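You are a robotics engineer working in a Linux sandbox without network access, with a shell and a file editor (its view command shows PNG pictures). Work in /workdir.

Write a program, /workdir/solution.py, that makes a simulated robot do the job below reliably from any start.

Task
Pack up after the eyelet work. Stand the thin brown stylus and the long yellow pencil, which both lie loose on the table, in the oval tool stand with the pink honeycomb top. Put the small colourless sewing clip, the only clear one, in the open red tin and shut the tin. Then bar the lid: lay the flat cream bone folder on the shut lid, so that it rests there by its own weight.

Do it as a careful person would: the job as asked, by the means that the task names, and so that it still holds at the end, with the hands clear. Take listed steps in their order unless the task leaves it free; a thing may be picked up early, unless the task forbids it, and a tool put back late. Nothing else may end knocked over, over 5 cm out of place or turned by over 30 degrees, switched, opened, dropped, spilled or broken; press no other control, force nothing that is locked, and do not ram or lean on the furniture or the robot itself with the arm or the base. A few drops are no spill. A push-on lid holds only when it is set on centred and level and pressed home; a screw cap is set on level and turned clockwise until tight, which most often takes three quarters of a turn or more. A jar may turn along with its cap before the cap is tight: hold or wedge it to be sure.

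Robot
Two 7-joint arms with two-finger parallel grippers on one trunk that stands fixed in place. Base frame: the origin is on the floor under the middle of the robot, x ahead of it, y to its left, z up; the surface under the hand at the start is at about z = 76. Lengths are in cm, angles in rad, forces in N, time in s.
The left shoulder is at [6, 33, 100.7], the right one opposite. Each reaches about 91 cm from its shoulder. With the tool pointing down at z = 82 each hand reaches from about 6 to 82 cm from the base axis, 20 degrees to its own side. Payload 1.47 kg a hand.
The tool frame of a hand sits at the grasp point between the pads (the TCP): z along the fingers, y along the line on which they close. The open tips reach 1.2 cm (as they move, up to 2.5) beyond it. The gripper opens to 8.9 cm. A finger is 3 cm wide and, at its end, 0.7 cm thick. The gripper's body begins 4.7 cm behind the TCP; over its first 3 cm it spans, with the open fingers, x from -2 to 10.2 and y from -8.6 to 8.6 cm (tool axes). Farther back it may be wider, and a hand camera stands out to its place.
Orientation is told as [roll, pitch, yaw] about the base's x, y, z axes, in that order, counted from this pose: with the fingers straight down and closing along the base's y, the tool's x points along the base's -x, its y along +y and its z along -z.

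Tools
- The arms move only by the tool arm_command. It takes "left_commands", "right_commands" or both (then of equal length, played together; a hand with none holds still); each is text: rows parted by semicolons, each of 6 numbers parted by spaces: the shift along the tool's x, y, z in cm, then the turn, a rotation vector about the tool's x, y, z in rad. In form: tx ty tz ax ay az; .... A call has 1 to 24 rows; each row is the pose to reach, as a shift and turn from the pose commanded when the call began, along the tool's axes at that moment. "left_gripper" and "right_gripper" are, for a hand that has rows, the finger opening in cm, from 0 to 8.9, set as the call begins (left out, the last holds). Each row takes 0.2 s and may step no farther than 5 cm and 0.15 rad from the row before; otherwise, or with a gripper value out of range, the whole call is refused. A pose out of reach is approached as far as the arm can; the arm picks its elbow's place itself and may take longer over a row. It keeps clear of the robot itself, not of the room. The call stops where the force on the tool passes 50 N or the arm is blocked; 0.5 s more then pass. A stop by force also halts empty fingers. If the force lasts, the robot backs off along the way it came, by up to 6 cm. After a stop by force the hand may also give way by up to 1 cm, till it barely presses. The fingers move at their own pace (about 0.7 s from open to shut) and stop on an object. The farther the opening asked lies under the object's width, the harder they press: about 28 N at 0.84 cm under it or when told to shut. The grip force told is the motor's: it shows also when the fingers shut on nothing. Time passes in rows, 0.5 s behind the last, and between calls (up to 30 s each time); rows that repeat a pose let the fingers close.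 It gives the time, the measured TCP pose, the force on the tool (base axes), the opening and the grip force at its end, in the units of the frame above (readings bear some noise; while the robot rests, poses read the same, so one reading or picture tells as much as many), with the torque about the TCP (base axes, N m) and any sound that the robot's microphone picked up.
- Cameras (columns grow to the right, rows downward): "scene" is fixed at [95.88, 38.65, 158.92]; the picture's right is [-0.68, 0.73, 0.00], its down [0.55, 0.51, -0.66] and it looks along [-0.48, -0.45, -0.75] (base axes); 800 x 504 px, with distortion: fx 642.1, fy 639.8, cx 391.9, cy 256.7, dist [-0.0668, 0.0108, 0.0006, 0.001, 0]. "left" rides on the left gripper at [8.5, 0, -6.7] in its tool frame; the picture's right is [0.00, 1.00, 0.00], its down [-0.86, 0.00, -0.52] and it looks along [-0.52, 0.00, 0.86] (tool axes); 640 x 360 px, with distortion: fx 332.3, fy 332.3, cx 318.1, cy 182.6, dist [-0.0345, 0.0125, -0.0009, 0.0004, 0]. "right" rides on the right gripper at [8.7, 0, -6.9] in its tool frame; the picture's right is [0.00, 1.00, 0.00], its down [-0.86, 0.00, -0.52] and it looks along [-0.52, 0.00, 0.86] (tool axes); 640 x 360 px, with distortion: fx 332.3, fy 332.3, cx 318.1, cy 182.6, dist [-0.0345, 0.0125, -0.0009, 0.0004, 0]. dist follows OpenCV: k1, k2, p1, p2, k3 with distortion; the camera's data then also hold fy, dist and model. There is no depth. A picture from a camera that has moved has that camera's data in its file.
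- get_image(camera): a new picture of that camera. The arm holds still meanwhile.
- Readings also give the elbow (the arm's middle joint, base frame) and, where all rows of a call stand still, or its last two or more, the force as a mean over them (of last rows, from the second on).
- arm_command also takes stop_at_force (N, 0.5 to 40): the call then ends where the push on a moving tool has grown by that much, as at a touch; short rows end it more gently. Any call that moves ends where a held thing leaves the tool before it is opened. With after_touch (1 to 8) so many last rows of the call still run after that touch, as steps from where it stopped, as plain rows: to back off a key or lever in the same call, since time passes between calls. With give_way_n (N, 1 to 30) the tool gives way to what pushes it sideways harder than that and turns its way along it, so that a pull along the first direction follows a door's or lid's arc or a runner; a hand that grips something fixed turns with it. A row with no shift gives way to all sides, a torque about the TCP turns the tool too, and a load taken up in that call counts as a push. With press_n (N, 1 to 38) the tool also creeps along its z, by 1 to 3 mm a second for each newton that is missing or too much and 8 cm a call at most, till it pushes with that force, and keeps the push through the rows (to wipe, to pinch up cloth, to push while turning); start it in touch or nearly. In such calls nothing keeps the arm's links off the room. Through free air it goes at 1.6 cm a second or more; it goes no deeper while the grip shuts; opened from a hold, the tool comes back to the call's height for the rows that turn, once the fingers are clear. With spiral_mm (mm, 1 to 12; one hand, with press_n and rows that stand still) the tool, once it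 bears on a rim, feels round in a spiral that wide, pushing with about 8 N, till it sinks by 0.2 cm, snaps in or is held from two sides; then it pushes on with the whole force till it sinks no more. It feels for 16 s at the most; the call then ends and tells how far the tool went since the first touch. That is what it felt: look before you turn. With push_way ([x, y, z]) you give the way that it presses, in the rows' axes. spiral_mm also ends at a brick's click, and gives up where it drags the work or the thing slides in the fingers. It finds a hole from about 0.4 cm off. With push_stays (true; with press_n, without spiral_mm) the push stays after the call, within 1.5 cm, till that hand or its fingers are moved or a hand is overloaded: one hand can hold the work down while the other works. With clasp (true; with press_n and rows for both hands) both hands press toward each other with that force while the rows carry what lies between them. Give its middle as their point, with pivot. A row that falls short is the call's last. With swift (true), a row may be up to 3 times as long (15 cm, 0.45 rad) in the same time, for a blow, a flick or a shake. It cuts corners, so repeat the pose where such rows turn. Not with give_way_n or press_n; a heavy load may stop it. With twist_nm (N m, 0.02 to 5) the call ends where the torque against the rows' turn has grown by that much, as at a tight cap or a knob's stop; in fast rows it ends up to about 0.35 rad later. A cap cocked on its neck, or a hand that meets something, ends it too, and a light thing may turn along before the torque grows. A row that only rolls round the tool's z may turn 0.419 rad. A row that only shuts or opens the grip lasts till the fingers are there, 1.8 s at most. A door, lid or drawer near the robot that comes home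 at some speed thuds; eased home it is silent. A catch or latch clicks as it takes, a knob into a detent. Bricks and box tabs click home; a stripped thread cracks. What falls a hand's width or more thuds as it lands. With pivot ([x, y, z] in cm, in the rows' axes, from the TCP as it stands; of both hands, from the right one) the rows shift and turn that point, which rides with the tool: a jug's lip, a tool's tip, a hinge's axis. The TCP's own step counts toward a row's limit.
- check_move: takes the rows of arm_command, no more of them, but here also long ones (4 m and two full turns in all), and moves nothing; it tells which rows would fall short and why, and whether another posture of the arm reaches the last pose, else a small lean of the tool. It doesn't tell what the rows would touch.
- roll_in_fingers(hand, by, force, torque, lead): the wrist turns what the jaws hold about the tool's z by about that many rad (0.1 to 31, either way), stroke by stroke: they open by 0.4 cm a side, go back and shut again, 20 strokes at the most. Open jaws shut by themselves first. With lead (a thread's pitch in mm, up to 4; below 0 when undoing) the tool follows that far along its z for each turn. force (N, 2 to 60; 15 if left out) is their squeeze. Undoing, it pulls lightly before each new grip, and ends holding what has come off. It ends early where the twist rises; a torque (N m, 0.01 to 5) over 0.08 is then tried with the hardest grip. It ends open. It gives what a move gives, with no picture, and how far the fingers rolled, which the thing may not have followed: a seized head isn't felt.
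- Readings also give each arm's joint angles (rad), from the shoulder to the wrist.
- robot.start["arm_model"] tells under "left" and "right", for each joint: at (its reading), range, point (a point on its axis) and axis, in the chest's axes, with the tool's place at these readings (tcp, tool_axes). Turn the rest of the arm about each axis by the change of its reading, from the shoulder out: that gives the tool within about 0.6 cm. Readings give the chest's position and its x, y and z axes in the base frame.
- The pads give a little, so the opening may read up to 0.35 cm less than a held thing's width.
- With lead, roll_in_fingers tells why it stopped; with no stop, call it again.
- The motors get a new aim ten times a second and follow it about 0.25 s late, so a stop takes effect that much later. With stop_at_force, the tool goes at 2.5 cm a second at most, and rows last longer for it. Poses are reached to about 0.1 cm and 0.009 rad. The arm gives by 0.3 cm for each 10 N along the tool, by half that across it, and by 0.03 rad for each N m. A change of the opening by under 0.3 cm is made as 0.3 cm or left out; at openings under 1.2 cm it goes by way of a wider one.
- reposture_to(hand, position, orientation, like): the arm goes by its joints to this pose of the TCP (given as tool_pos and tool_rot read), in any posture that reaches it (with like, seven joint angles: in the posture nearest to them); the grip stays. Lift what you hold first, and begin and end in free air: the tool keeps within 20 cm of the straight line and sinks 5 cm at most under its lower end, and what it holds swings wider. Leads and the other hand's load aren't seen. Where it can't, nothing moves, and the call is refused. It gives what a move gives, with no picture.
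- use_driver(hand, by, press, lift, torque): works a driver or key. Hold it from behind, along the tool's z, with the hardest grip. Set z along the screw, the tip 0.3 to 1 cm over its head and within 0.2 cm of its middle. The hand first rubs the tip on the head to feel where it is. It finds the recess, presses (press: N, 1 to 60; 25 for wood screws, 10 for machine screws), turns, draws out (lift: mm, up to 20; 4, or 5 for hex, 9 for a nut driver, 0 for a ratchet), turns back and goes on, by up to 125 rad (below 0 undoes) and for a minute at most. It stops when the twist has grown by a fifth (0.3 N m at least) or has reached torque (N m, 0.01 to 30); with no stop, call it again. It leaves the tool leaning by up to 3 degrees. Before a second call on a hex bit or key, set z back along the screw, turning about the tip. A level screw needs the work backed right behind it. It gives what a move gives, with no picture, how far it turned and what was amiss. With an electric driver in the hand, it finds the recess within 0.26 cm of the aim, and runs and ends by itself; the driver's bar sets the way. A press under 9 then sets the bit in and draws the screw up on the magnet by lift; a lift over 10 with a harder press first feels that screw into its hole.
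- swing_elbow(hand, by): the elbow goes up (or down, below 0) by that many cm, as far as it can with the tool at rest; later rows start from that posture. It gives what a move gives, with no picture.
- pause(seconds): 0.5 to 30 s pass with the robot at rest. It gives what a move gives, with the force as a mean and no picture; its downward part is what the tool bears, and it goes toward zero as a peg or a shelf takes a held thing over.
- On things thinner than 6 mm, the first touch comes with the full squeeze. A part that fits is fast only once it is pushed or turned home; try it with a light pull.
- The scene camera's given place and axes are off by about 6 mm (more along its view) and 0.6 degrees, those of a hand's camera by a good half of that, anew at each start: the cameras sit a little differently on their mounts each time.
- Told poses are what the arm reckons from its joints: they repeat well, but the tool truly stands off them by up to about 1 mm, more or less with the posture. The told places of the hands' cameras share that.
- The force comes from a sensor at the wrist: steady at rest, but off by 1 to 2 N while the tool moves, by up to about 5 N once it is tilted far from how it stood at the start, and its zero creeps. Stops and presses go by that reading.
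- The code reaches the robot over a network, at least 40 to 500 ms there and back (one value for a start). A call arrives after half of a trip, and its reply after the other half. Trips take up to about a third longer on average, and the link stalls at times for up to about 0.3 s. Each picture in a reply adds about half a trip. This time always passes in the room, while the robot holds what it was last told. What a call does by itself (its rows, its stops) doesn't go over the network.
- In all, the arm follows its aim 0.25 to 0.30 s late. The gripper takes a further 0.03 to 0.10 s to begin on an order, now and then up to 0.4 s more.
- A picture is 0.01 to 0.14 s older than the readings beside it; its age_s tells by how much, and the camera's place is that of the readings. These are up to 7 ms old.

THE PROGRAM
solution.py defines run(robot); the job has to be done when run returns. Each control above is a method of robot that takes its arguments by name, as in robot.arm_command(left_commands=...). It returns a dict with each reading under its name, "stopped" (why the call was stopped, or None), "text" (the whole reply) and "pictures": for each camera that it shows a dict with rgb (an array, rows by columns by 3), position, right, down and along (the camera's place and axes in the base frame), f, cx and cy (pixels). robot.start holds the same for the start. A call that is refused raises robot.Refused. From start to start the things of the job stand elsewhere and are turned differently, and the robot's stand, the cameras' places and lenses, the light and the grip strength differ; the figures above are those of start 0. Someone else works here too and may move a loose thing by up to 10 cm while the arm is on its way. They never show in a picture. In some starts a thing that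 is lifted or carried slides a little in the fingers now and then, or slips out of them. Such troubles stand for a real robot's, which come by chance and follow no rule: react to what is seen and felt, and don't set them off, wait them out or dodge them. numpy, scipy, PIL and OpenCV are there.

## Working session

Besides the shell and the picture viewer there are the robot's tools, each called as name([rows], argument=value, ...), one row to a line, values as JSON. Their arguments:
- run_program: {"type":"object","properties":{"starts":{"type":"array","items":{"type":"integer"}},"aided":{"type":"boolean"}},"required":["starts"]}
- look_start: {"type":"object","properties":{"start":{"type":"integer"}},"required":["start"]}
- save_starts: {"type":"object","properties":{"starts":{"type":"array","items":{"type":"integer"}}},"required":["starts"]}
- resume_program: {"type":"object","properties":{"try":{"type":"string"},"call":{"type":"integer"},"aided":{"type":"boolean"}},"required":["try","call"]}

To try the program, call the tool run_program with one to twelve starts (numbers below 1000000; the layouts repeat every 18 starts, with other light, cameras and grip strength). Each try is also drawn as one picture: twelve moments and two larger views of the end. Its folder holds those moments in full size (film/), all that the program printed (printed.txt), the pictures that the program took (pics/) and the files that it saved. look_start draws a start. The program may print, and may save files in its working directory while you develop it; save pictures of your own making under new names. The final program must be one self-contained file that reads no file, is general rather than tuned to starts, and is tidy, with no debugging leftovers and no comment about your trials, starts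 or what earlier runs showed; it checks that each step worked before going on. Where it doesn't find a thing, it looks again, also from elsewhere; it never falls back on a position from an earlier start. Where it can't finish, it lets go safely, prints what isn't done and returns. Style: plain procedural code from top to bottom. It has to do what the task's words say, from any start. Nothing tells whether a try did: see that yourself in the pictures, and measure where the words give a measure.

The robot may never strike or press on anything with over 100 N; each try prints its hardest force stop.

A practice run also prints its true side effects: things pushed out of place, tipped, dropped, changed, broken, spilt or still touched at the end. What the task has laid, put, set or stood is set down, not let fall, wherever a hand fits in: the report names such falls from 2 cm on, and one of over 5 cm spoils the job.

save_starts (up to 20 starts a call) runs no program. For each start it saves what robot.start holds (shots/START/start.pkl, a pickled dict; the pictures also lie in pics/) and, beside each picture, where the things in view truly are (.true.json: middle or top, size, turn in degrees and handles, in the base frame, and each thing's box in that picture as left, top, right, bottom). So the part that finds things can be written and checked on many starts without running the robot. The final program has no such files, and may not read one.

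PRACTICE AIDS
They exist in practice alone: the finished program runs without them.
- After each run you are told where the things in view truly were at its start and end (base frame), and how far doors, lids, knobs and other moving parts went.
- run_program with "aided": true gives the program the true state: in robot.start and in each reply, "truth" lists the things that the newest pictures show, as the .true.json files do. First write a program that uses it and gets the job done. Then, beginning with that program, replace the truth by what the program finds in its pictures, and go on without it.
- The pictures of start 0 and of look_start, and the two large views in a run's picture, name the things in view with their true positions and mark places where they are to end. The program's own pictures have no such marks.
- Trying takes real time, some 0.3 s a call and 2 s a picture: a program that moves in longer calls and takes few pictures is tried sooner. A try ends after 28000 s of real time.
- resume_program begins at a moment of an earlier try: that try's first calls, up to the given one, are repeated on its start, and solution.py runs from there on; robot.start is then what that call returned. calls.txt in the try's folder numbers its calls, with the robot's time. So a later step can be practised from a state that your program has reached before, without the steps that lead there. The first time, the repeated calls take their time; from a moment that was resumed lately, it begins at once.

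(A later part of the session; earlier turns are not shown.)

```bash
cd /workdir; cat src/d_steps.py
```

```text
# ---------------------------------------------------------------- the stylus and the pencil
# A rod is laid so that the hand can take it at a slant, with its point ahead of the fingers.
# Half a turn of the wrist then sets it upright, with the point in the camera's view.

def laying_place(hand, name):
    """A place on roomy bare table, between the rod and the stand, at which the hand can take the rod at a slant."""
    rod, stand = job.places[name], job.places["stand"]
    spots = np.moveaxis(np.indices(job.bare.shape), 0, -1) * CELL + AREA[0]
    room = ndimage.distance_transform_edt(job.bare & (top_at(spots, 0.5, clutter=False, but=[name]) <= TABLE), CELL)
    points, options = hand_points(2.4), []
    for spot in stand[:2] + np.stack(grid(24, 24, 2), -1).reshape(-1, 2):
        place = np.append(spot, bearing(hand, spot) - 0.93 * SIDE[hand])
        free = room[cells(on_thing(place, np.linspace(-7.5, 7.5, 11), 0, 0))].min()
        if free > 1.5:
            pose = slant_pose(hand, name, place)
            options.append((3 * strain(hand, pose) + 3 * max(lack(pose, points, 1.2, but=[name]) - 0.05, 0)
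                            + 0.2 * (distance(place, stand) + distance(place, rod)) - 2 * min(free, 6.5), tuple(place)))
    if not options:
        raise Trouble(f"there is no room to lay the {name}")
    return np.array(min(options)[1])


def slant_pose(hand, name, place):
    return pinch_pose(hand, place, (RODS[name]["length"] / 2 - RODS[name]["grip"], 0, SLANT), TABLE)


def lay_rod(name, place):
    hand, grip, _ = plan(name, [(along, abs(along)) for along in (0, -1.5, 1.5, -3, 3)], TABLE, [place], TABLE)
    pinch(hand, name, pinch_pose(hand, job.places[name], grip, TABLE))
    pose = pinch_pose(hand, place, grip, TABLE)
    travel(hand, pose + UP * 2)
    if lower(hand, pose, 0.7, 3) > 1.5:
        raise Trouble(f"something is in the way of the {name}")
    let_go(hand, place)


def rod_line(pose, tip, held):
    tip, held = in_base(pose, [tip, held])
    return tip, (tip - held) / np.linalg.norm(tip - held)


def gauge_rod(hand, name, tip, held, turn, spot):
    """Touches the table with the upright rod and looks at it. Gives the line of sight to the end of its body and that
    end's height, both for the hand's pose at the touch."""
    pose = pose_with(np.append(spot[:2], TABLE), tip, turn)
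    travel(hand, pose + UP * 2.5)
    if abs(lower(hand, pose, 2.5, 1.5)) > 2.3:
        raise Trouble(f"the {name} has shifted too far in the fingers")
    pose, pic = pose_of(hand), picture(hand)
    point, way = rod_line(pose, tip, held)
    pixel = held_rod_end(pic, name, np.append(point[:2], TABLE), way)
    if pixel is None:
        raise Trouble(f"the held {name} doesn't show as it should")
    return pose, pic, pixel


def rod_tip(name, held, pose, pic, pixel, sag=0.0):
    """The rod's point in the tool's axes, from its gauging; sag is how much lower the camera is than thought."""
    rod = RODS[name]
    end = at_height(dict(pic, position=pic["position"] - [0, 0, sag]), pixel, TABLE + rod["cone"])
    end = in_tool(pose, end + np.append(pic["along"][:2], 0) / np.linalg.norm(pic["along"][:2]) * rod["width"] / 2) * [1, 0, 1]
    return end + rod["cone"] * (end - held) / np.linalg.norm(end - held)


def upright(tip, held, turn, lean=0.0):
    """The hand's spin and lean with which the held rod is upright, but for this lean of its top."""
    fingers = optimize.fsolve(lambda q: rod_line(np.r_[0, 0, 0, turn[0], q], tip, held)[1][:2] + lean, turn[1:])
    return np.r_[turn[0], fingers]


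def raise_rod(hand, name, tip, held, turn, spot):
    """Gauges the held rod, and tilts the hand until the rod is upright. Gives the hand's spin and lean, and the gauging."""
    for _ in range(3):
        gauging = gauge_rod(hand, name, tip, held, turn, spot)
        tip = rod_tip(name, held, *gauging)
        job.load.points = np.linspace(tip, tip + (held - tip) * RODS[name]["length"] / RODS[name]["grip"], 12)
        better = upright(tip, held, turn)
        if np.linalg.norm(better - turn) < 0.1:
            return turn, gauging
        if abs(np.linalg.norm(better[1:]) - SLANT) > 0.35:
            break
        turn = better
    raise Trouble(f"the {name} has turned too far in the fingers")


def free_hole(turn):
    """The hole that is farthest from a rod that stands already or, for the first rod, from the hand."""
    holes = on_thing(job.places["stand"], *np.transpose(HOLES), STAND_TOP)
    apart = [sum(distance(hole, end) for ends in job.standing.values() for end in ends) or hole[:2] @ turn[1:] for hole in holes]
    return HOLES[np.argmax(apart)]


def insert_rod(hand, name, held, turn, gauging):
    """Lowers the rod through a hole to the stand's floor. False if it has to be gauged anew first.

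    It arrives leaning a little into a corner of the hole, so that it has no way to fall when let go.
    """
    hole, tip, play = free_hole(turn), rod_tip(name, held, *gauging), RODS[name]["play"]
    ahead = np.append(turn[1:], 0) / np.linalg.norm(turn[1:])
    corner = max((np.append(heading(job.places["stand"][2] + k * np.pi / 4), 0) for k in (1, 3, 5, 7)), key=ahead.dot)
    travel(hand, pose_with(on_thing(job.places["stand"], *hole, STAND_TOP + 1), tip, turn))
    for nudge in (0, -0.3, 0.3, -0.6, 0.6):
        pose, pic = pose_of(hand), picture(hand)
        pixel = held_rod_end(pic, name, *rod_line(pose, tip, held))
        if pixel is None or abs(pixel[1] - gauging[2][1]) > 2.5:
            return False
        stand, sag, fit = fit_lattice(pic, job.places["stand"])
        if fit < 0.65:
            raise Trouble("the stand isn't where it was")
        stand = fit_lattice(dict(pic, position=pic["position"] - [0, 0, sag]), stand)[0]
        tip = rod_tip(name, held, *gauging, sag)
        leaning = upright(tip, held, turn, 0.55 * play * corner[:2] / (STAND_TOP - STAND_FLOOR))
        above = pose_with(on_thing(stand, *hole, STAND_TOP + 0.6) + nudge * ahead, tip, leaning)
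        seat = pose_with(on_thing(stand, *hole, STAND_FLOOR) + nudge * ahead + 0.45 * play * corner, tip, leaning)
        move(hand, above, step=1.0)
        move(hand, seat + (seat - above) / 3, guard=2.5, step=0.25)
        if pose_of(hand)[2] - seat[2] < 0.9:
            job.standing[name] = on_thing(stand, *hole, np.array([STAND_TOP, STAND_FLOOR + RODS[name]["length"]]))
            return True
        move(hand, above + UP * 0.4, step=1.0)
    raise Trouble(f"the {name} didn't go into the stand")


def stand_rod(name):
    others = [place[1] for thing, place in job.places.items() if thing == "open tin"]
    hand = "left" if others and "stand" in job.places and others[0] < job.places["stand"][1] else "right"
    find("stand", hand)
    rod, _ = find(name, hand)
    job.standing.pop(name, None)
    spot = laying_place(hand, name)
    if distance(rod, spot) > 3 or abs(wrap(rod[2] - spot[2])) > 0.2:
        lay_rod(name, spot)
        rod, _ = find(name, hand)
        if distance(rod, spot) > 4 or abs(wrap(rod[2] - spot[2])) > 0.25:
            raise Trouble(f"the {name} isn't where it was laid")
    pinch(hand, name, slant_pose(hand, name, rod))

    length, width, grip = (RODS[name][key] for key in ("length", "width", "grip"))
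    tip, held = in_tool(job.load.pose, on_thing(rod, [length / 2, length / 2 - grip], 0, TABLE + width / 2)) * [1, 0, 1]
    turn = job.load.pose[3:] + [np.pi * SIDE[hand], 0, 0]
    for _ in range(4):
        turn, gauging = raise_rod(hand, name, tip, held, turn, rod)
        tip = rod_tip(name, held, *gauging)
        if insert_rod(hand, name, held, turn, gauging):
            let_go(hand)
            move(hand, pose_of(hand) + np.r_[-6 * turn[1:] / np.linalg.norm(turn[1:]), 2, 0, 0, 0], step=1.5)
            return
    raise Trouble(f"the {name} keeps shifting in the fingers")


def rod_stands(name):
    if "stand" not in job.places:
        return False
    stand, pics = job.places["stand"], []
    hand = job.busy or nearer_hand(stand)
    for pose in side_views(hand, np.append(stand[:2], STAND_TOP + 4), stand[2] + np.radians([60, 120, 240, 300])):
        travel(hand, raised(pose, hand_points(OPEN), 2.5), OPEN)
        pics.append(picture(hand))
        exact, _, fit = fit_lattice(pics[-1], stand)
        stand = exact if fit > 0.55 else stand
        if len(pics) > 1:
            ends, score = standing_rod(pics, name, stand)
            if score > 0.45:
                job.standing[name] = ends
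                job.places.pop(name, None)
                return True
    return False


# ---------------------------------------------------------------- the clip

def spot_in(tin, spot):
    return np.append(on_thing(tin, spot[0], spot[1], 0)[:2], tin[2] + spot[2])


def follow(hand, name, turn):
    """Carries the load up to the tin, and gives the tin's place as the hand sees it past its fingers."""
    last = job.places[name]
    pose = pose_with(np.append(last[:2], TIN_RIM), CAMERA + 19 * PAST_FINGERS, turn)
    travel(hand, raised(pose, np.vstack([hand_points(2), job.load.points]), 1.5))
    pic = picture(hand)
    place, fit = fit_rim(pic, last) if name == "open tin" else (None, 0)
    if fit < 0.27:
        place = recognise(pic, name, last, 11)
    if place is None:
        raise Trouble("the tin isn't where it was")
    note_place(name, place)
    return place


def room_at_tin(points):
    """How near these points come to the open tin, to the space over it and to the back of its lid."""
    (a, b), height = in_thing(job.places["open tin"], points), points[:, 2] - TIN_RIM
    c, s = heading(LID_OPEN)
    behind = np.maximum(a - HINGE, 0) * s + np.maximum(height, 0) * c
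    return np.max([np.abs(b) - 3.3, -HINGE - a, height - 7 * ramp(a, 1.5, HINGE), behind - 0.2], 0).min()


def draw_out_clip():
    """Where there is no room to take the clip from above, the fingers slide in at a slant and draw it out."""
    clip, options = job.places["clip"], []
    for hand, turn, tilt, short in product(SIDE, np.arange(0, 2 * np.pi, np.pi / 12), (0.6, 0.8, 1.0), (0, 0.8)):
        opening = np.abs(heading(turn)) @ [1.0, 2.7] + GAP
        pose, points = pinch_pose(hand, clip, (-short * np.cos(turn), turn, tilt), TABLE), hand_points(opening)
        back = np.r_[-7 * heading(pose[3]), 0, 0, 0, 0]
        room = min(room_at_tin(in_base(pose + share * back, points)) for share in (0, 0.25, 0.5))
        if room > 0.3 and max(lack(pose, points, 0.8, clutter=False, but=["clip", "open tin"]),
                              lack(pose + back, points, 0.8, clutter=False, but=["clip"])) < 0.1:
            cost = (2 * (strain(hand, pose) + strain(hand, pose + back)) + lack(pose + back, points, 1, but=["clip"])
                    + 8 * (not job.bare[cells(clip + back[:3])]) + abs(np.sin(2 * turn)) + tilt + short - 2 * min(room, 1.8))
            options.append((cost, hand, opening, pose, back))
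    if not options:
        raise Trouble("there is no room to get at the clip")
    _, hand, opening, pose, back = min(options, key=lambda option: option[0])
    travel(hand, pose + back + UP * 2, opening)
    pose[2] += lower(hand, pose + back, 0.7, 2) + 0.15
    move(hand, pose + back, pose, guard=3, step=0.5)
    set_opening(hand, 0)
    move(hand, pose + back, step=0.5)
    set_opening(hand, opening)
    job.places["clip"] = clip + back[:3]


def put_clip():
    tin, pic = find("open tin")
    spot, astray = free_spot(pic, tin), "clip" in job.set_down and clip_at_tin(pic, tin)
    floor, drop = TIN_RIM - 0.2 if astray else TABLE, TIN_RIM + 0.1
    for _ in range(3):
        job.places["clip"] = spot_in(tin, astray[0]) if astray else find("clip", job.busy)[0]
        hand, grip, target = plan("clip", [(0, 0)], floor, [spot_in(tin, spot + [0, 0, turn]) for turn in (0, np.pi)], drop)
        pose = pinch_pose(hand, job.places["clip"], grip, floor)
        if astray or lack(pose, hand_points(1 + GAP), 0.6, clutter=False, but=["clip"]) < 0.1:
            break
        draw_out_clip()
    else:
        raise Trouble("there is no room to take the clip")
    spot[2] = target[2] - tin[2]
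    pinch(hand, "clip", pose)
    tin = follow(hand, "open tin", pinch_pose(hand, target, grip, drop)[3:])
    pose = pinch_pose(hand, spot_in(tin, spot), grip, drop)
    travel(hand, pose + UP * 2)
    if lower(hand, pose, 0, 2) > 0.5:
        raise Trouble("something is in the way over the tin")
    let_go(hand, gap=0.6)


def clip_in_tin():
    if "clip" not in job.set_down:
        return False
    tin, pic = find("open tin", job.busy)
    seen = clip_at_tin(pic, tin)
    if seen:
        job.places.pop("clip", None)
    return bool(seen and seen[1])


# ---------------------------------------------------------------- the lid

def lid_pose(hand, tin, angle, tilt, back=0.0):
    """The pose in which the shut fingers bear on the lid's back at this angle."""
    along = HINGE - 6.0 * np.cos(angle) + 0.7 * np.sin(angle) + 0.75 * min(1, angle / 0.8) + back
    height = TIN_RIM + 0.1 + 6.0 * np.sin(angle) + 0.7 * np.cos(angle)
    turn = np.pi / 2 * np.sign(wrap(bearing(hand, tin) - tin[2]))
    return pinch_pose(hand, tin, (along, turn, tilt), height)


def shut_tin():
    name = "shut tin" if "shut tin" in job.places else "open tin"
    before = job.places[name]
    tin, _ = find(name)
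    tin[2] += np.pi * (name == "shut tin" and abs(wrap(tin[2] - before[2])) > np.pi / 2)
    hand = nearer_hand(tin)
    tilt = min((0, 0.15, 0.3, 0.45), key=lambda t: strain(hand, lid_pose(hand, tin, 0, t)))
    if name == "open tin":
        travel(hand, lid_pose(hand, tin, LID_OPEN, tilt, 2) + UP * 4, 0)
        arc = [lid_pose(hand, tin, angle, tilt) for angle in np.linspace(LID_OPEN, 0.2, 12)]
        if move(hand, lid_pose(hand, tin, LID_OPEN, tilt, 2), *arc, guard=6, step=0.5):
            raise Trouble("the lid met something")
        job.places["shut tin"] = job.places.pop("open tin")
    else:
        travel(hand, lid_pose(hand, tin, 0.4, tilt), 0)
    home = lid_pose(hand, tin, 0, tilt) - UP * 0.65
    move(hand, home - UP * 0.8, guard=12, step=0.2)
    job.lid_home = "click" in job.now["text"] or abs(pose_of(hand)[2] - home[2]) < 0.12


def tin_is_shut():
    name = "shut tin" if "shut tin" in job.places else "open tin"
    last = job.places[name]
    pic = look(nearer_hand(last), last, LOOKS[name][5])
    for name in ("open tin", "shut tin"):
        place = recognise(pic, name, last, 11)
        if place is not None:
            place[2] += np.pi * (name == "shut tin" and abs(wrap(place[2] - last[2])) > np.pi / 2)
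            job.places.pop("open tin", None), job.places.pop("shut tin", None)
            note_place(name, place)
            return name == "shut tin" and job.lid_home
    return False


# ---------------------------------------------------------------- the folder

def litter(pic, folder, along, across, half_along, half_across):
    """The share of a patch by the folder that shows something lighter than the table, such as paper."""
    a, b = grid(half_along, half_across, 0.1)
    return ramp(sample(pic["light"], project(pic, on_thing(folder, along + a, across + b, TABLE + 0.3))), 0.3, 0.5).mean()


def draw_out_folder(way):
    """A fingertip draws the folder this way along its length, off the papers under its other end."""
    folder, top = job.places["folder"], TABLE + 0.7
    shift = np.append(4 * way * heading(folder[2]), 0)
    hand, grip, drawn = plan("folder", [(3.6 * way, 0)], top, [folder + shift], top, TILTS[1:])
    pose = pinch_pose(hand, folder, grip, top)
    travel(hand, pose + UP * 3, 0)
    if lower(hand, pose, 0.5, 1.5, step=0.1) > 0.6:
        raise Trouble("the fingertip met something over the folder")
    move(hand, pose_of(hand) + np.r_[shift, 0, 0, 0], press=2.5, step=0.3)
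    job.places["folder"] = drawn


def free_folder():
    """The folder's place and a picture of it, once neither of its ends lies among papers: a pinch would scatter them."""
    for _ in range(3):
        folder, pic = find("folder")
        more = litter(pic, folder, -8.3, 0, 0.5, 1) - litter(pic, folder, 8.3, 0, 0.5, 1)
        if abs(more) < 0.5 or distance(folder, job.places["shut tin"]) < 13:
            return folder, pic
        draw_out_folder(np.sign(more))
    raise Trouble("the folder doesn't come free")


def folder_grips(pic, folder):
    """Spots along the folder, each with a cost for lying off its middle and for things beside it."""
    grips = [(along, 0.4 * abs(along) + 20 * sum(litter(pic, folder, along, across, 2.2, 0.7) for across in (-2, 2)))
             for along in np.arange(-3.5, 3.6, 0.5)]
    return sorted(grips, key=lambda grip: grip[1])[job.attempt // 2:][:2]


def lay_folder():
    tin = job.places["shut tin"]
    folder, pic = free_folder()
    targets = [np.append(tin[:2], tin[2] + turn) for turn in np.arange(0, 2 * np.pi, np.pi / 4)]
    floor = TIN_TOP if tin_edge(*in_thing(tin, folder)) < 0 else TABLE + 0.2
    hand, grip, target = plan("folder", folder_grips(pic, folder), floor, targets, TIN_TOP)
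    pinch(hand, "folder", pinch_pose(hand, folder, grip, floor))
    target[:2] = follow(hand, "shut tin", pinch_pose(hand, target, grip, TIN_TOP)[3:])[:2]
    pose = pinch_pose(hand, target, grip, TIN_TOP)
    travel(hand, pose + UP * 2)
    if lower(hand, pose, 0.6, 3) > 1.5:
        raise Trouble("something is in the way over the lid")
    let_go(hand, target)


def folder_on_lid():
    last = job.places["shut tin"]
    pic = look(job.busy or nearer_hand(last), last, 26)
    tin = recognise(pic, "shut tin", last, 11)
    if tin is None:
        tin, pic = find("shut tin")
    note_place("shut tin", tin)
    folder = recognise(pic, "folder", tin, 4, TIN_TOP + 0.4)
    return job.set_down.get("folder") and folder is not None and distance(folder, tin) < 1.5


# ---------------------------------------------------------------- the job

def begin(robot):
    job.robot, job.now = robot, dict(robot.start)
    job.places, job.standing, job.set_down = {}, {}, {}
    job.load, job.busy, job.lid_home, job.attempt = None, None, False, 0
    job.shots, job.offset, job.table_colour = {hand: [] for hand in SIDE}, {}, {}
    job.bare = np.zeros(np.round((AREA[1] - AREA[0]) / CELL).astype(int), bool)
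    for hand in SIDE:
        raw = robot.start["pictures"][hand]
        job.table_colour[hand] = np.median(log_colours(raw["rgb"]).reshape(-1, 3), 0)
        take_in(hand, raw)


def tried(action, *names):
    """What the action gives; after a trouble, whatever is held is set down and None is given."""
    try:
        return action(*names)
    except Trouble as trouble:
        print(f"Trouble: {trouble}")
        put_back()


def carry_out(action, check, *names):
    """Repeats the action until the check shows that it worked."""
    for job.attempt in range(TRIES):
        tried(action, *names)
        if tried(check, *names):
            return True
    return False


def run(robot):
    begin(robot)
    tried(park, "right")
    tried(survey)
    steps = [("stand the stylus in the stand", stand_rod, rod_stands, "stylus"),
             ("stand the pencil in the stand", stand_rod, rod_stands, "pencil"),
             ("put the clip in the tin", put_clip, clip_in_tin),
             ("shut the tin", shut_tin, tin_is_shut),
             ("lay the folder on the lid", lay_folder, folder_on_lid)]
    while steps and carry_out(*steps[0][1:]):
        print(f"Done: {steps.pop(0)[0]}")
    if job.busy:
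        tried(park, job.busy)
    for step in steps:
        print(f"Not done: {step[0]}")
```

```bash
cd /workdir; cat src/b_vision.py
```

```text
# ---------------------------------------------------------------- geometry

def heading(angle):
    return np.array([np.cos(angle), np.sin(angle)])


def wrap(angle):
    return (angle + np.pi) % (2 * np.pi) - np.pi


def on_thing(place, along, across, z):
    """Points given in a thing's own axes, in the base frame."""
    along, across, z = np.broadcast_arrays(along, across, z)
    c, s = heading(place[2])
    return np.stack([place[0] + along * c - across * s, place[1] + along * s + across * c, z], -1)


def distance(a, b):
    return np.hypot(*(a[:2] - b[:2]))


def in_thing(place, xy):
    d = np.asarray(xy)[..., :2] - place[:2]
    return d @ heading(place[2]), d @ heading(place[2] + np.pi / 2)


def outline(along, across, length, width, corner):
    """Signed distance from a rounded rectangle, negative inside."""
    u, v = np.abs(along) - length / 2 + corner, np.abs(across) - width / 2 + corner
    return np.hypot(np.maximum(u, 0), np.maximum(v, 0)) + np.minimum(np.maximum(u, v), 0) - corner


def grid(half_along, half_across, step):
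    n, m = round(half_along / step), round(half_across / step)
    return np.meshgrid(np.arange(-n, n + 1) * step, np.arange(-m, m + 1) * step, indexing="ij")


def ramp(value, low, high):
    return np.clip((value - low) / (high - low), 0, 1)


def improve(score, start, steps):
    """Climbs from start to the nearest top of score."""
    start = np.array(start, float)
    simplex = np.vstack([start, start + np.diag(steps)])
    best = optimize.minimize(lambda q: -score(q), start, method="Nelder-Mead",
                             options={"initial_simplex": simplex, "xatol": 2e-3, "fatol": 1e-4, "maxfev": 400})
    return best.x, -best.fun


# ---------------------------------------------------------------- pictures

def project(pic, points):
    """Pixels of points in the base frame; what lies far outside the view lands far outside the picture."""
    d = np.asarray(points, float) - pic["position"]
    depth = np.maximum(d @ pic["along"], 0.1)
    x, y = np.clip(d @ pic["right"] / depth, -2, 2), np.clip(d @ pic["down"] / depth, -2, 2)
    k1, k2, p1, p2, k3 = pic["dist"]
    r = x * x + y * y
    gain = 1 + r * (k1 + r * (k2 + r * k3))
    return np.stack([pic["cx"] + pic["f"] * (x * gain + 2 * p1 * x * y + p2 * (r + 2 * x * x)),
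                     pic["cy"] + pic["fy"] * (y * gain + p1 * (r + 2 * y * y) + 2 * p2 * x * y)], -1)


def at_height(pic, pixel, z):
    """The point at height z that a pixel shows."""
    matrix = np.array([[pic["f"], 0, pic["cx"]], [0, pic["fy"], pic["cy"]], [0, 0, 1]])
    x, y = cv2.undistortPoints(np.array([[pixel]], float), matrix, np.array(pic["dist"], float)).ravel()
    ray = x * pic["right"] + y * pic["down"] + pic["along"]
    return pic["position"] + ray * (z - pic["position"][2]) / ray[2]


def sample(image, pixels):
    return ndimage.map_coordinates(image, [pixels[..., 1], pixels[..., 0]], output=np.float32, order=1)


def log_colours(rgb):
    return np.log(cv2.GaussianBlur(rgb.astype(np.float32), (0, 0), 0.6) + 4)


def prepare(raw, table_colour, offset, tcp, axes, opening):
    """A hand's picture with its camera put right, its colours told against the table's, and its fingers masked."""
    pic = dict(raw, position=raw["position"] + axes @ offset)
    r, g, b = np.moveaxis(log_colours(raw["rgb"]) - table_colour, -1, 0)
    pic.update(light=g, blue=b, red=r - g, yellow=g - b)
    seen = np.ones(g.shape, np.uint8)
    end = np.interp(opening, [3, 5, OPEN], [FINGER_END, 2.3, 1.25]) + 0.2
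    for side in (-1, 1):
        corners = [(x, side * (opening / 2 + y), z) for x in (-1.7, 1.7)
                   for y, z in ((-0.1, end), (1.0, end), (-0.1, end - 5.5), (3.0, end - 5.5))]
        cv2.fillConvexPoly(seen, cv2.convexHull(project(pic, tcp + np.array(corners) @ axes.T).astype(np.int32)), 0)
    pic["seen"] = seen.astype(np.float32)
    return pic


def without(pic, points):
    """The picture with the part that these points of the room span left out."""
    hull = cv2.convexHull(project(pic, points).astype(np.int32))
    return dict(pic, seen=cv2.fillConvexPoly(pic["seen"].copy(), hull, 0))


def camera_offset(shots):
    """How far a hand's camera sits off its told place, from the outline of the open fingers.

    The fingers are dark and stay put, so the brightest of several pictures shows them best.
    """
    raw, tcp, axes, opening = shots[-1]
    bright = np.max([log_colours(shot[0]["rgb"]).mean(2) for shot in shots], 0)
    t = np.linspace(0, 1, 10)[:, None]
    lines = [(np.array(a) + t * np.subtract(b, a) + [0, opening / 2, 0]) * [1, side, 1] for side in (-1, 1) for a, b in FINGER_EDGES]
    points = tcp + np.array(lines) @ axes.T
    way = np.diff(project(raw, points[:, [0, -1]]), axis=1)
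    out = way[..., ::-1] * [1, -1] / np.linalg.norm(way, axis=-1, keepdims=True) * np.repeat([1, -1], len(FINGER_EDGES))[:, None, None]

    def contrast(offset, reach):
        pixels = project(raw, points - axes @ offset)
        return np.tanh((sample(bright, pixels + reach * out) - sample(bright, pixels - reach * out)) / 0.7).mean()

    offset = max(np.stack(np.meshgrid(*[np.arange(-0.9, 1, 0.3)] * 3), -1).reshape(-1, 3), key=lambda o: contrast(o, 6))
    for reach in (6, 3, 1):
        offset, _ = improve(lambda o: contrast(o, reach), offset, [0.03 * reach] * 3)
    return offset


def top_view(pic, z, step, around=None, radius=None):
    """The picture laid out on the level plane at height z: rows run along x, columns along y."""
    low, high = AREA if around is None else (around[:2] - radius, around[:2] + radius)
    x, y = np.meshgrid(np.arange(low[0], high[0], step), np.arange(low[1], high[1], step), indexing="ij")
    pixels = project(pic, np.stack([x, y, np.full_like(x, z)], -1))
    view = {key: sample(pic[key], pixels) for key in ("light", "red", "yellow", "seen")}
    view.update(low=low, step=step, seen=view["seen"] > 0.99)
    return view


def in_view(view, values, points):
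    return sample(values, (points[..., 1::-1] - view["low"][::-1]) / view["step"])


def narrow(view, values, width):
    """By how much the values stand out as something narrower than width."""
    size = int(width / view["step"]) // 2 * 2 + 1
    disc = cv2.getStructuringElement(cv2.MORPH_ELLIPSE, (size, size))
    values = cv2.GaussianBlur(values, (0, 0), 0.6)
    return values - cv2.morphologyEx(np.where(view["seen"], values, np.float32(9)), cv2.MORPH_OPEN, disc)


def bare_table(pic):
    """The cells of the map that the picture shows as bare table."""
    view = top_view(pic, TABLE, CELL / 2)
    light, red, yellow = (cv2.GaussianBlur(view[key], (0, 0), 0.8) for key in ("light", "red", "yellow"))
    even = ndimage.maximum_filter(light, 5) - ndimage.minimum_filter(light, 5) < 0.16
    plain = even & view["seen"] & (np.abs(light) < 0.45) & (np.abs(red) < 0.12) & (np.abs(yellow) < 0.16)
    return ndimage.binary_opening(ndimage.binary_closing(plain), iterations=3)[::2, ::2]


# ---------------------------------------------------------------- what the things look like
# Each look is a list of (clue, zone, weight): the mean of a clue (0 to 1) over a zone in the thing's axes.

def rod_zones(clue, name):
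    body, width = RODS[name]["length"] - RODS[name]["cone"], RODS[name]["width"]
    return [(clue, lambda a, b: outline(a, b, body, width, 0.1) < -0.05, 1),
            (clue, lambda a, b: np.abs(outline(a, b, body, width, 0.1) - 0.55) < 0.25, -1)]


def pencil_look(v):
    return rod_zones(ramp(narrow(v, v["yellow"], 1.8), 0.1, 0.5) * ramp(v["yellow"], 0.35, 0.6), "pencil")


def stylus_look(v):
    brown = ramp(narrow(v, v["red"] + v["yellow"], 1.5), 0.06, 0.24) * ramp(v["light"], 0.15, -0.1)
    return rod_zones(brown * ramp(v["red"], 0.6, 0.45) * ramp(v["yellow"], 0.4, 0.25) * ramp(v["yellow"], -0.08, 0.02), "stylus")


def clip_look(v):
    pale = ramp(narrow(v, v["light"], 2.2), 0.1, 0.35)
    clear = pale * ramp(np.abs(v["red"] + 0.09), 0.2, 0.11) * ramp(np.abs(v["yellow"] + 0.03), 0.16, 0.09)
    return [(clear, lambda a, b: outline(a, b, 2.7, 1.0, 0.1) < 0, 1),
            (pale, lambda a, b: np.abs(outline(a, b, 2.7, 1.0, 0.1) - 0.45) < 0.3, -1.5),
            (ramp(np.abs(v["light"]), 0.4, 0.7), lambda a, b: np.abs(outline(a, b, 2.7, 1.0, 0.1) - 0.9) < 0.6, -0.6)]


def folder_edge(along, across):
    """Signed distance from the folder's outline; its pointed end lies towards +along."""
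    half = 0.9 * np.sqrt(np.clip(1 - (np.maximum(along - 4.6, 0) / 2.75) ** 2, 0, 1))
    return np.maximum(outline(along, across, 14.5, 1.8, 0.6), np.abs(across) - half)


def folder_look(v):
    bright = ramp(v["light"], 0.25, 0.55)
    cream = bright * ramp(v["yellow"], -0.08, -0.02) * ramp(v["yellow"], 0.3, 0.22) * ramp(v["red"], 0.1, 0.02)
    return [(cream, lambda a, b: folder_edge(a, b) < -0.05, 1),
            (bright, lambda a, b: np.abs(folder_edge(a, b) - 0.35) < 0.25, -1)]


def tin_edge(along, across):
    """Signed distance from the tin's rim; its hinge lies towards +along."""
    return outline(along, across, 7.25, 6.35, 0.8)


def open_tin_look(v):
    pale = ramp(v["light"], -0.15, 0.45) * ramp(v["red"], 0.25, 0.05)
    red = ramp(v["red"], 0.4, 0.7)
    return [(pale, lambda a, b: tin_edge(a, b) < -0.3, 0.7),
            (pale, lambda a, b: np.abs(tin_edge(a, b) - 0.6) < 0.35, -0.7),
            (red, lambda a, b: (np.abs(a - 4.4) < 0.5) & (np.abs(b) < 2.3), 0.6),
            (red, lambda a, b: tin_edge(a, b) < -0.3, -1),
            (red, lambda a, b: (np.abs(tin_edge(a, b) - 1.0) < 0.4) & (a < 2), -0.6)]


def shut_tin_look(v):
    red = ramp(v["red"], 0.25, 0.45)
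    return [(red, lambda a, b: np.abs(tin_edge(a, b) + 0.15) < 0.22, 1),
            (red, lambda a, b: np.abs(tin_edge(a, b) + 0.9) < 0.3, -0.7),
            (red, lambda a, b: np.abs(tin_edge(a, b) - 0.6) < 0.3, -0.7)]


def stand_edge(along, across):
    return outline(along, across, 10.3, 5.3, 2.65)


def stand_look(v):
    rosy = ramp(v["red"], 0.08, 0.2)
    pink = rosy * ramp(v["light"], -0.1, 0.2)
    return [(pink, lambda a, b: np.abs(stand_edge(a, b) + 0.33) < 0.25, 1),
            (ramp(v["light"], 0.2, -0.3) * rosy, lambda a, b: stand_edge(a, b) < -0.8, 0.5),
            (pink, lambda a, b: stand_edge(a, b) < -0.8, -0.5),
            (rosy, lambda a, b: np.abs(stand_edge(a, b) - 0.6) < 0.3, -0.7)]


# name: look, height of what is seen, half size, angles to try, least score in a close look, distance for that
LOOKS = {"stylus": (stylus_look, TABLE + 0.3, 6.5, np.arange(0, 180, 3), 0.55, 22),
         "pencil": (pencil_look, TABLE + 0.35, 7.7, np.arange(0, 180, 3), 0.55, 23),
         "clip": (clip_look, TABLE + 0.55, 3.0, np.arange(0, 180, 12), 0.72, 20),
         "folder": (folder_look, TABLE + 0.5, 8.0, np.arange(0, 360, 5), 0.55, 27),
         "open tin": (open_tin_look, TABLE + 0.6, 6.2, np.arange(0, 360, 8), 0.8, 24),
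         "shut tin": (shut_tin_look, TIN_TOP, 5.8, np.arange(0, 180, 6), 0.4, 24),
         "stand": (stand_look, STAND_TOP, 6.3, np.arange(0, 180, 6), 0.7, 24)}


def match(pic, name, around, radius, z=None):
    """The place within radius of around at which the picture looks most like the thing, and the score of that."""
    look, height, half, angles = LOOKS[name][:4]
    z = height if z is None else z
    view = top_view(pic, z, 0.15 if BOXES[name][0][2] < 1.5 else 0.25, around, radius + half)
    parts = [(np.float32(clue * view["seen"]), zone, weight) for clue, zone, weight in look(view)]
    x, y = grid(half, half, view["step"])
    rim = len(x) // 2
    best, place = -9, None
    for yaw in np.radians(angles):
        a, b = in_thing(np.array([0, 0, yaw]), np.stack([x, y], -1))
        total = sum(cv2.filter2D(clue, -1, np.float32(zone(a, b) * weight / zone(a, b).sum())) for clue, zone, weight in parts)
        _, top, _, (column, row) = cv2.minMaxLoc(total[rim:-rim, rim:-rim])
        if top > best:
            best, place = top, np.append(view["low"] + (np.array([row, column]) + rim) * view["step"], yaw)

    view = top_view(pic, z, 0.06, place, half + 2.5)
    a, b = grid(half, half, 0.09)
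    parts = [(cv2.GaussianBlur(np.float32(clue * view["seen"]), (0, 0), 1), a[zone(a, b)], b[zone(a, b)], weight)
             for clue, zone, weight in look(view)]
    return improve(lambda q: sum(weight * in_view(view, clue, on_thing(q, a, b, 0)).mean() for clue, a, b, weight in parts),
                   place, [0.15, 0.15, 0.04])


def rod_point(pic, name, body):
    """From the place of a rod's body: the rod's middle with the yaw towards its point, or None if the ends look alike."""
    length, cone = RODS[name]["length"], RODS[name]["cone"]
    along, across = np.meshgrid((length - cone) / 2 + np.linspace(0.45, cone - 0.1, 14), [-0.7, 0.7, -0.1, 0, 0.1])
    marks = []
    for side in (1, -1):
        pixels = project(pic, on_thing(body, side * along, across, LOOKS[name][1]))
        beside, middle = np.split(sample(pic["light"], pixels), [2])
        stands_out = np.maximum(middle.max(0) - beside.max(0), beside.min(0) - middle.min(0))
        marks.append(np.mean(np.clip(stands_out, 0, 0.4) * sample(pic["seen"], pixels).min(0)))
    yaw = body[2] + np.pi * (marks[1] > marks[0])
    return np.append(body[:2] + heading(yaw) * cone / 2, wrap(yaw)) if abs(marks[0] - marks[1]) > 0.08 else None


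def lattice(along, across):
    """Brightness of the stand's top: a solid rim round a lattice of overlapping rings."""
    u, v = (along - HOLES[0][0] + 0.9) % 1.8 - 0.9, (across - HOLES[0][1] + 0.9) % 1.8 - 0.9
    rib = np.min([np.abs(np.hypot(u - i, v - j) - 1.275) for i, j in ((1.8, 0), (-1.8, 0), (0, 1.8), (0, -1.8))], 0)
    return np.maximum(ramp(rib, 0.15, 0.01), ramp(stand_edge(along, across), -0.72, -0.58))


def fit_lattice(pic, place):
    """The stand's exact place near the given one, by how much the picture shows its top too high, and the fit's score."""
    a, b = grid(5.2, 2.7, 0.07)
    keep = (stand_edge(a, b) < -0.3) & (sample(pic["seen"], project(pic, on_thing(place, a, b, STAND_TOP))) > 0.99)
    if keep.sum() < 2500:
        return place, 0.0, 0.0
    a, b = a[keep], b[keep]
    model = lattice(a, b) - lattice(a, b).mean()
    model /= np.linalg.norm(model)
    image = np.exp(pic["light"])
    sight = (np.append(place[:2], STAND_TOP) - pic["position"]) / (STAND_TOP - pic["position"][2])

    def score(q):
        values = sample(image, project(pic, on_thing(q, a, b, STAND_TOP) + sight * q[3]))
        return values @ model / (np.linalg.norm(values - values.mean()) + 1e-6)

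    shifts = np.stack(grid(0.9, 0.9, 0.15), -1).reshape(-1, 2)
    best, fit = improve(score, max((np.r_[place[:2] + d, place[2], 0] for d in shifts), key=score), [0.08, 0.08, 0.02, 0.15])
    return best[:3], best[3], fit


def fit_rim(pic, place):
    """The open tin's exact place, from the thin bright line of its rim."""
    view = top_view(pic, TIN_RIM, 0.04, place, 6.5)
    line = cv2.GaussianBlur(np.float32(ramp(narrow(view, view["light"], 0.45), 0.03, 0.4) * view["seen"]), (0, 0), 1.5)
    a, b = grid(4, 3.5, 0.04)
    keep = (np.abs(tin_edge(a, b)) < 0.03) & (a < 3.2)

    def score(q):
        return in_view(view, line, on_thing(q, a[keep], b[keep], 0)).mean()

    shifts = np.stack(grid(0.6, 0.6, 0.1), -1).reshape(-1, 2)
    return improve(score, max((place + [dx, dy, turn] for dx, dy in shifts for turn in (-0.06, 0, 0.06)), key=score), [0.05, 0.05, 0.02])


def recognise(pic, name, around, radius, z=None):
    """The thing's exact place, or None if the picture doesn't show it within radius of around."""
    place, score = match(pic, name, around, radius, z)
    if score < LOOKS[name][4]:
        return None
    if name in RODS:
        return rod_point(pic, name, place)
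    if name == "stand":
        place, _, fit = max((fit_lattice(pic, place + [0, 0, turn]) for turn in (0, np.pi)), key=lambda f: f[2])
        return place if fit > 0.55 else None
    if name == "open tin":
        exact, fit = fit_rim(pic, place)
        return exact if fit > 0.25 else place
    return place


def held_rod_end(pic, name, tip, way):
    """The pixel at which the body of a held rod ends, sought along the line on which the rod is thought to lie."""
    points = tip + (np.arange(-2.6, 1.8, 0.02)[:, None] - RODS[name]["cone"]) * way
    profile = np.mean([sample(pic["blue"], project(pic, points + across * pic["right"])) for across in (-0.08, 0, 0.08)], 0)
    steps = ndimage.correlate1d(profile, np.r_[np.full(15, -1 / 15), 0, np.full(15, 1 / 15)], mode="nearest")
    first = np.argmax(steps > max(0.12, 0.35 * steps.max()))
    end = first + np.argmax(steps[first:first + 20])
    return project(pic, points[end]) if steps[end] > 0.12 else None


def standing_rod(pics, name, stand):
    """The foot and the top of the line out of the stand on which two of the pictures show the rod, and the score of that."""
    a, b = grid(4.5, 2.0, 0.4)
    feet = on_thing(stand, a, b, STAND_TOP)[stand_edge(a, b) < -0.6]
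    x, y = grid(0.55, 0.55, 0.025)
    ways = np.stack([x, y, np.ones_like(x)], -1).reshape(-1, 3)
    ways = (ways * RODS[name]["length"] / np.linalg.norm(ways, axis=1, keepdims=True)) - ways * (STAND_TOP - STAND_FLOOR)
    clues = [cv2.GaussianBlur(np.float32(LOOKS[name][0](dict(pic, step=0.085, seen=pic["seen"] > 0))[0][0]), (0, 0), 1) for pic in pics]

    def scores(foot):
        points = foot + np.linspace(0.35, 0.92, 8)[:, None, None] * ways
        return np.sort([sample(clue, project(pic, points)).mean(0) for pic, clue in zip(pics, clues)], 0)[-2]

    table = np.array([scores(foot) for foot in feet])
    foot, way = np.unravel_index(table.argmax(), table.shape)
    return np.array([feet[foot], feet[foot] + ways[way]]), table.max()


def tin_floor(pic, tin):
    """The tin and its surroundings laid out in its own axes: these axes, the brightness, and the distance from the eyelets."""
    a, b = grid(6.0, 5.6, 0.08)
    pixels = project(pic, on_thing(tin, a, b, TABLE + 0.4))
    inside = {"step": 0.08, "seen": (tin_edge(a, b) < -0.2) & (a < 3.2)}
    copper = ramp(narrow(inside, sample(pic["red"] + pic["yellow"], pixels), 1.3), 0.08, 0.3) * inside["seen"]
    disc = np.hypot(*grid(0.48, 0.48, 0.08)) < 0.45
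    blobs = cv2.GaussianBlur(cv2.filter2D(copper, -1, disc / disc.sum()), (0, 0), 1)
    middles = (blobs == ndimage.maximum_filter(blobs, 9)) & (blobs > 0.22)
    return a, b, sample(pic["light"], pixels), ndimage.distance_transform_edt(~middles, 0.08) - 0.4


def clip_shapes():
    """For each yaw to try, the signed distance from the outline of a clip that lies so."""
    points = np.stack(grid(2.0, 2.0, 0.08), -1)
    return [(yaw, outline(*in_thing(np.array([0, 0, yaw]), points), 2.7, 1.0, 0.1)) for yaw in np.arange(0, np.pi, np.pi / 24)]


def free_spot(pic, tin):
    """The place in the tin's own axes at which the clip has the most room; the lid minds it least far from the hinge."""
    a, b, _, from_eyelets = tin_floor(pic, tin)
    room = np.minimum(from_eyelets, -0.1 - tin_edge(a, b))
    best = []
    for yaw, shape in clip_shapes():
        least = cv2.GaussianBlur(cv2.erode(room, np.uint8(shape < 0)), (0, 0), 1) - 0.06 * a
        best.append((least.max(), a.flat[least.argmax()], b.flat[least.argmax()], yaw))
    return np.array(max(best)[1:])


def clip_at_tin(pic, tin):
    """Where in the tin's own axes the clip shows, darker than the tin's floor or paler than the table, and whether it
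    lies clear of the rim and the eyelets; or None."""
    a, b, light, from_eyelets = tin_floor(pic, tin)
    inside, outside = ({"step": 0.08, "seen": (side * tin_edge(a, b) > 0.15) & (a < 3.3)} for side in (-1, 1))
    marks = narrow(inside, -light, 1.7) * inside["seen"] + narrow(outside, light, 1.7) * outside["seen"]
    marks = marks - np.maximum(ndimage.grey_opening(marks, (45, 1)), ndimage.grey_opening(marks, (1, 45)))
    marks = ramp(marks, 0.05, 0.18) * (from_eyelets > 0.15)
    best = []
    for yaw, shape in clip_shapes():
        body, round_it = shape < 0, np.abs(shape - 0.3) < 0.2
        score = cv2.filter2D(marks, -1, body / body.sum() - round_it / round_it.sum()) * (tin_edge(a, b) < 0.8)
        best.append((score.max(), a.flat[score.argmax()], b.flat[score.argmax()], yaw))
    score, *spot = max(best)
    covered = outline(*in_thing(np.array(spot), np.stack([a, b], -1)), 2.7, 1.0, 0.1) < 0
    return (np.array(spot), from_eyelets[covered].min() > -0.15 and tin_edge(a, b)[covered].max() < 0) if score > 0.28 else None
```

```bash
cd /workdir; cat dev/x8.py dev/x8b.py dev/hooks.py dev/build.sh dev/x7.py dev/x7b.py; ls runs | tail -20
```

```text
import pickle, sys, time
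np.set_printoptions(precision=2, suppress=True, linewidth=200)
LAST = {}
EV = []
def state(r):
    s = {}
    for t in r.get('truth') or []:
        if t['centre'][0] > FOLDER[0] - 9 and t['centre'][1] < FOLDER[1] + 12 and 'yaw' in t:
            s[(t['name'], tuple(t['size']))] = np.r_[t['centre'], t['yaw'], t['tilt']]
    return s
def report(tag, r):
    o = []
    for key, v in state(r).items():
        d = v - LAST.setdefault(key, v)
        d[3] = (d[3] + 90) % 180 - 90
        if key[0][:4] != 'bone' and (np.abs(d[:3]).max() > 0.15 or np.abs(d[3:]).max() > 2.5):
            o.append('%s%s' % (key[0][:6], np.round(d, 1).tolist())); LAST[key] = v
        if key[0][:4] == 'bone': LAST[key] = v
    if 'thud' in r.get('text', ''): o.append('THUD')
    if o: EV.append('<%s: %s>' % (tag, ' '.join(o)))
_command = command
def command(hand, rows, opening=None, guard=None, press=None):
    try: return _command(hand, rows, opening, guard, press)
    finally: report('%d/%s' % (len(rows), opening), job.now)
def setup(robot):
    job.robot, job.now = robot, dict(robot.start)
    job.places, job.standing, job.set_down = {'folder': FOLDER}, {}, {}
    job.load, job.busy, job.lid_home, job.attempt = None, 'right', False, 0
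    job.bare = np.ones(np.round((AREA[1] - AREA[0]) / CELL).astype(int), bool); note_bare(job.bare)
    report('start', robot.start)
def folder_now():
    v = [v for k, v in LAST.items() if k[0][:4] == 'bone'][0]
    return np.r_[v[:2], np.radians(v[3]) % (2 * np.pi)]
def cycles(offs, along, tilt, lift, steps, gap=GAP, up=0):
    t0 = time.time(); print('tilt', tilt, 'along', along, 'lift', lift, steps)
    for k, off in enumerate(offs):
        f = folder_now()
        f[:2] += off * heading(f[2] + np.pi / 2)
        pose = pinch_pose('right', f, (along, np.pi, tilt), TABLE + 0.2)
        move('right', pose + UP * 1.0, opening=1.85 + gap)
        move('right', pose - UP * 0.7, guard=2, step=0.25)
        z = pose_of('right')[2] - pose[2]
        if lift: move('right', pose_of('right') + UP * lift)
        z2 = pose_of('right')[2] - pose[2]
        fs = []
        try:
            for w in steps:
                set_opening('right', w); fs.append(job.now['right_wrist_force'][2])
            w = job.now['right_width']; fs.append([v for kk, v in LAST.items() if kk[0][:4] == 'bone'][0][[2, 4]].tolist())
            if up:
                here = pose_of('right')
                move('right', here + UP * up, step=0.5); w = (w, [v for kk, v in LAST.items() if kk[0][:4] == 'bone'][0][[2, 4]].tolist())
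                move('right', here - UP * 0.3, step=0.25, guard=2)
        except Trouble as e: w = str(e)[-60:]
        set_opening('right', 1.85 + gap)
        print(k, 'off %.2f z %.2f %.2f' % (off, z, z2), fs, w, ' '.join(EV))
        bad = 'THUD' in ' '.join(EV); EV.clear()
        if bad: return False
        move('right', pose_of('right') + UP * 1.0)
    print('real', round(time.time() - t0)); return True
FOLDER = np.array([68.6, -26.1, 3.24])
def fol():
    return [v for kk, v in LAST.items() if kk[0][:4] == 'bone'][0].tolist()
def say(tag):
    print(tag, pose_of('right')[:3], job.now['right_wrist_force'], fol(), ' '.join(EV)[:300]); EV.clear()
def run(robot):
    setup(robot)
    here = pose_of('right')
    for z in (79.7, 79.55, 79.47, 79.42, 79.37, 79.32, 79.27, 79.22, 79.17, 79.1):
        t0 = time.time()
        move('right', np.r_[here[:2], z, here[3:]], step=0.1)
        say('z %.2f real %.1f' % (z, time.time() - t0))


# ======== development hooks
import pickle as _pk, time as _tm, sys as _sys
_out = open('log.txt', 'w', buffering=1)
_print = print
def print(*a):
    _print(*a, file=_out)
    if str(a[0]).startswith(('Trouble', 'Not done', 'While')): _print(str(a[0])[:70])
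np.set_printoptions(precision=2, suppress=True, linewidth=200)
_N = {'pic': 0, 't0': _tm.time()}
_TN = {'stylus': 'embossing stylus', 'pencil': 'pencil', 'clip': 'sewing clip', 'folder': 'bone folder', 'stand': 'tool stand', 'open tin': 'eyelet tin', 'shut tin': 'eyelet tin'}
_T = {}
def _truth(r):
    ts = [t for t in (r.get('truth') or [])]
    for t in ts:
        if t['name'] == 'sewing clip':
            old = _T.get('sewing clip')
            same = [u for u in ts if u['name'] == 'sewing clip']
            if old is None:
                if t['centre'][0] > 63.5: continue
            elif t is not min(same, key=lambda u: np.linalg.norm(np.subtract(u['centre'], old['centre']))) or (t['centre'][0] > 63.5 and np.linalg.norm(np.subtract(t['centre'], old['centre'])) > 14): continue
        old = _T.get(t['name'])
        if old and t['name'] in _TN.values() and np.linalg.norm(np.subtract(t['centre'], old['centre'])) > 0.6 and not (job.load and _TN[job.load.name] == t['name']):
            print('  MOVED', t['name'], old['centre'], old.get('yaw'), '->', t['centre'], t.get('yaw'), t.get('tilt'))
        _T[t['name']] = t
def _tt(name):
    t = _T.get(_TN.get(name, name))
    return t and (t['centre'], t.get('yaw'), t.get('tilt'))
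def _who():
    f = _sys._getframe(2); o = []
    while f and f.f_code.co_name not in ('run', 'tried'):
        if not f.f_code.co_name.startswith(('<', '_', 'w')): o.append(f.f_code.co_name)
        f = f.f_back
    return '/'.join(o[::-1])
_command = command
def command(hand, rows, opening=None, guard=None, press=None):
    try:
        return _command(hand, rows, opening, guard, press)
    finally:
        r = job.now; _truth(r)
        extra = [l for l in r.get('text', '').split('\n') if l.startswith('heard') or 'out of reach' in l or 'short' in l]
        print('  %6.1f' % r['t'], _who(), hand[0], len(rows), pose_of(hand), 'w', r[hand + '_width'], 'F', r[hand + '_wrist_force'], (r.get('stopped') or '')[:14], extra or '', _tt(job.load.name) if job.load and _T else '')
def picture(hand):
    r = job.robot.get_image(camera=hand); _truth(r)
    raw = r['pictures'][hand]; pic = take_in(hand, raw)
    _N['pic'] += 1; pose = pose_of(hand); name = 'p%02d_%s' % (_N['pic'], _who().replace('/', '-'))
    _pk.dump(dict(raw=dict(raw, rgb=cv2.imencode('.png', raw['rgb'])[1]), hand=hand, pose=pose, opening=job.now[hand + '_width'], offset=job.offset[hand], colour=job.table_colour[hand], truth=r.get('truth'), places=dict(job.places), standing=dict(job.standing), bare=job.bare.copy(), load=job.load and dict(vars(job.load))), open(name + '.pkl', 'wb'))
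    print('  PIC', name, 'offset', job.offset[hand], 'real %.0f' % (_tm.time() - _N['t0']))
    return pic
def _log(fn, show):
    def w(*a, **k):
        r = fn(*a, **k); print('    ', fn.__name__, show(a, r)); return r
    return w
match = _log(match, lambda a, r: (a[1], r[0], round(float(r[1]), 2)))
recognise = _log(recognise, lambda a, r: (a[1], r, _tt(a[1])))
fit_lattice = _log(fit_lattice, lambda a, r: (r[0], round(float(r[1]), 2), round(float(r[2]), 2)))
fit_rim = _log(fit_rim, lambda a, r: (r[0], round(float(r[1]), 2)))
held_rod_end = _log(held_rod_end, lambda a, r: (r, _tt(a[1])))
rod_tip = _log(rod_tip, lambda a, r: (r, in_base(a[2], r)))
standing_rod = _log(standing_rod, lambda a, r: (a[1], r, _tt(a[1])))
plan = _log(plan, lambda a, r: r)
laying_place = _log(laying_place, lambda a, r: r)
free_spot = _log(free_spot, lambda a, r: r)
clip_at_tin = _log(clip_at_tin, lambda a, r: (r, _tt('clip')))
lower = _log(lower, lambda a, r: round(float(r), 2))
#!/bin/sh
cd /workdir
cat src/a_head.py src/b_vision.py src/c_motion.py src/d_steps.py > final.py
if [ "$1" = final ]; then cp final.py solution.py; else cat final.py dev/hooks.py > solution.py; fi
python -c "import ast;ast.parse(open('solution.py').read())" && wc -l final.py

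import glob
def restore(robot, pkl, busy):
    d = _pk.load(open(pkl, 'rb'))
    job.robot, job.now = robot, dict(robot.start)
    job.places, job.standing, job.set_down = dict(d['places']), dict(d['standing']), {}
    job.load, job.busy, job.lid_home, job.attempt = None, busy, False, 0
    job.shots, job.offset, job.table_colour = {hand: [0] * 8 for hand in SIDE}, {}, {}
    for f in sorted(glob.glob(pkl.rsplit('/', 1)[0] + '/p[0-9][0-9]_*.pkl')):
        if f > pkl: break
        e = _pk.load(open(f, 'rb')); job.offset[e['hand']] = e['offset']; job.table_colour[e['hand']] = e['colour']
    job.bare = d['bare'].copy(); note_bare(job.bare)
def run(robot):
    restore(robot, '/workdir/runs/022_start105/p24_lay_folder-find-look.pkl', 'right')
    print('folder', carry_out(lay_folder, folder_on_lid))
023_start105
024_start105
025_start105
026_start105
027_start105
028_start105
029_start105
030_start105
031_start120
031_start121
031_start122
031_start123
031_start124
031_start125
031_start126
031_start127
031_start128
031_start131
031_start136
031_start137
```

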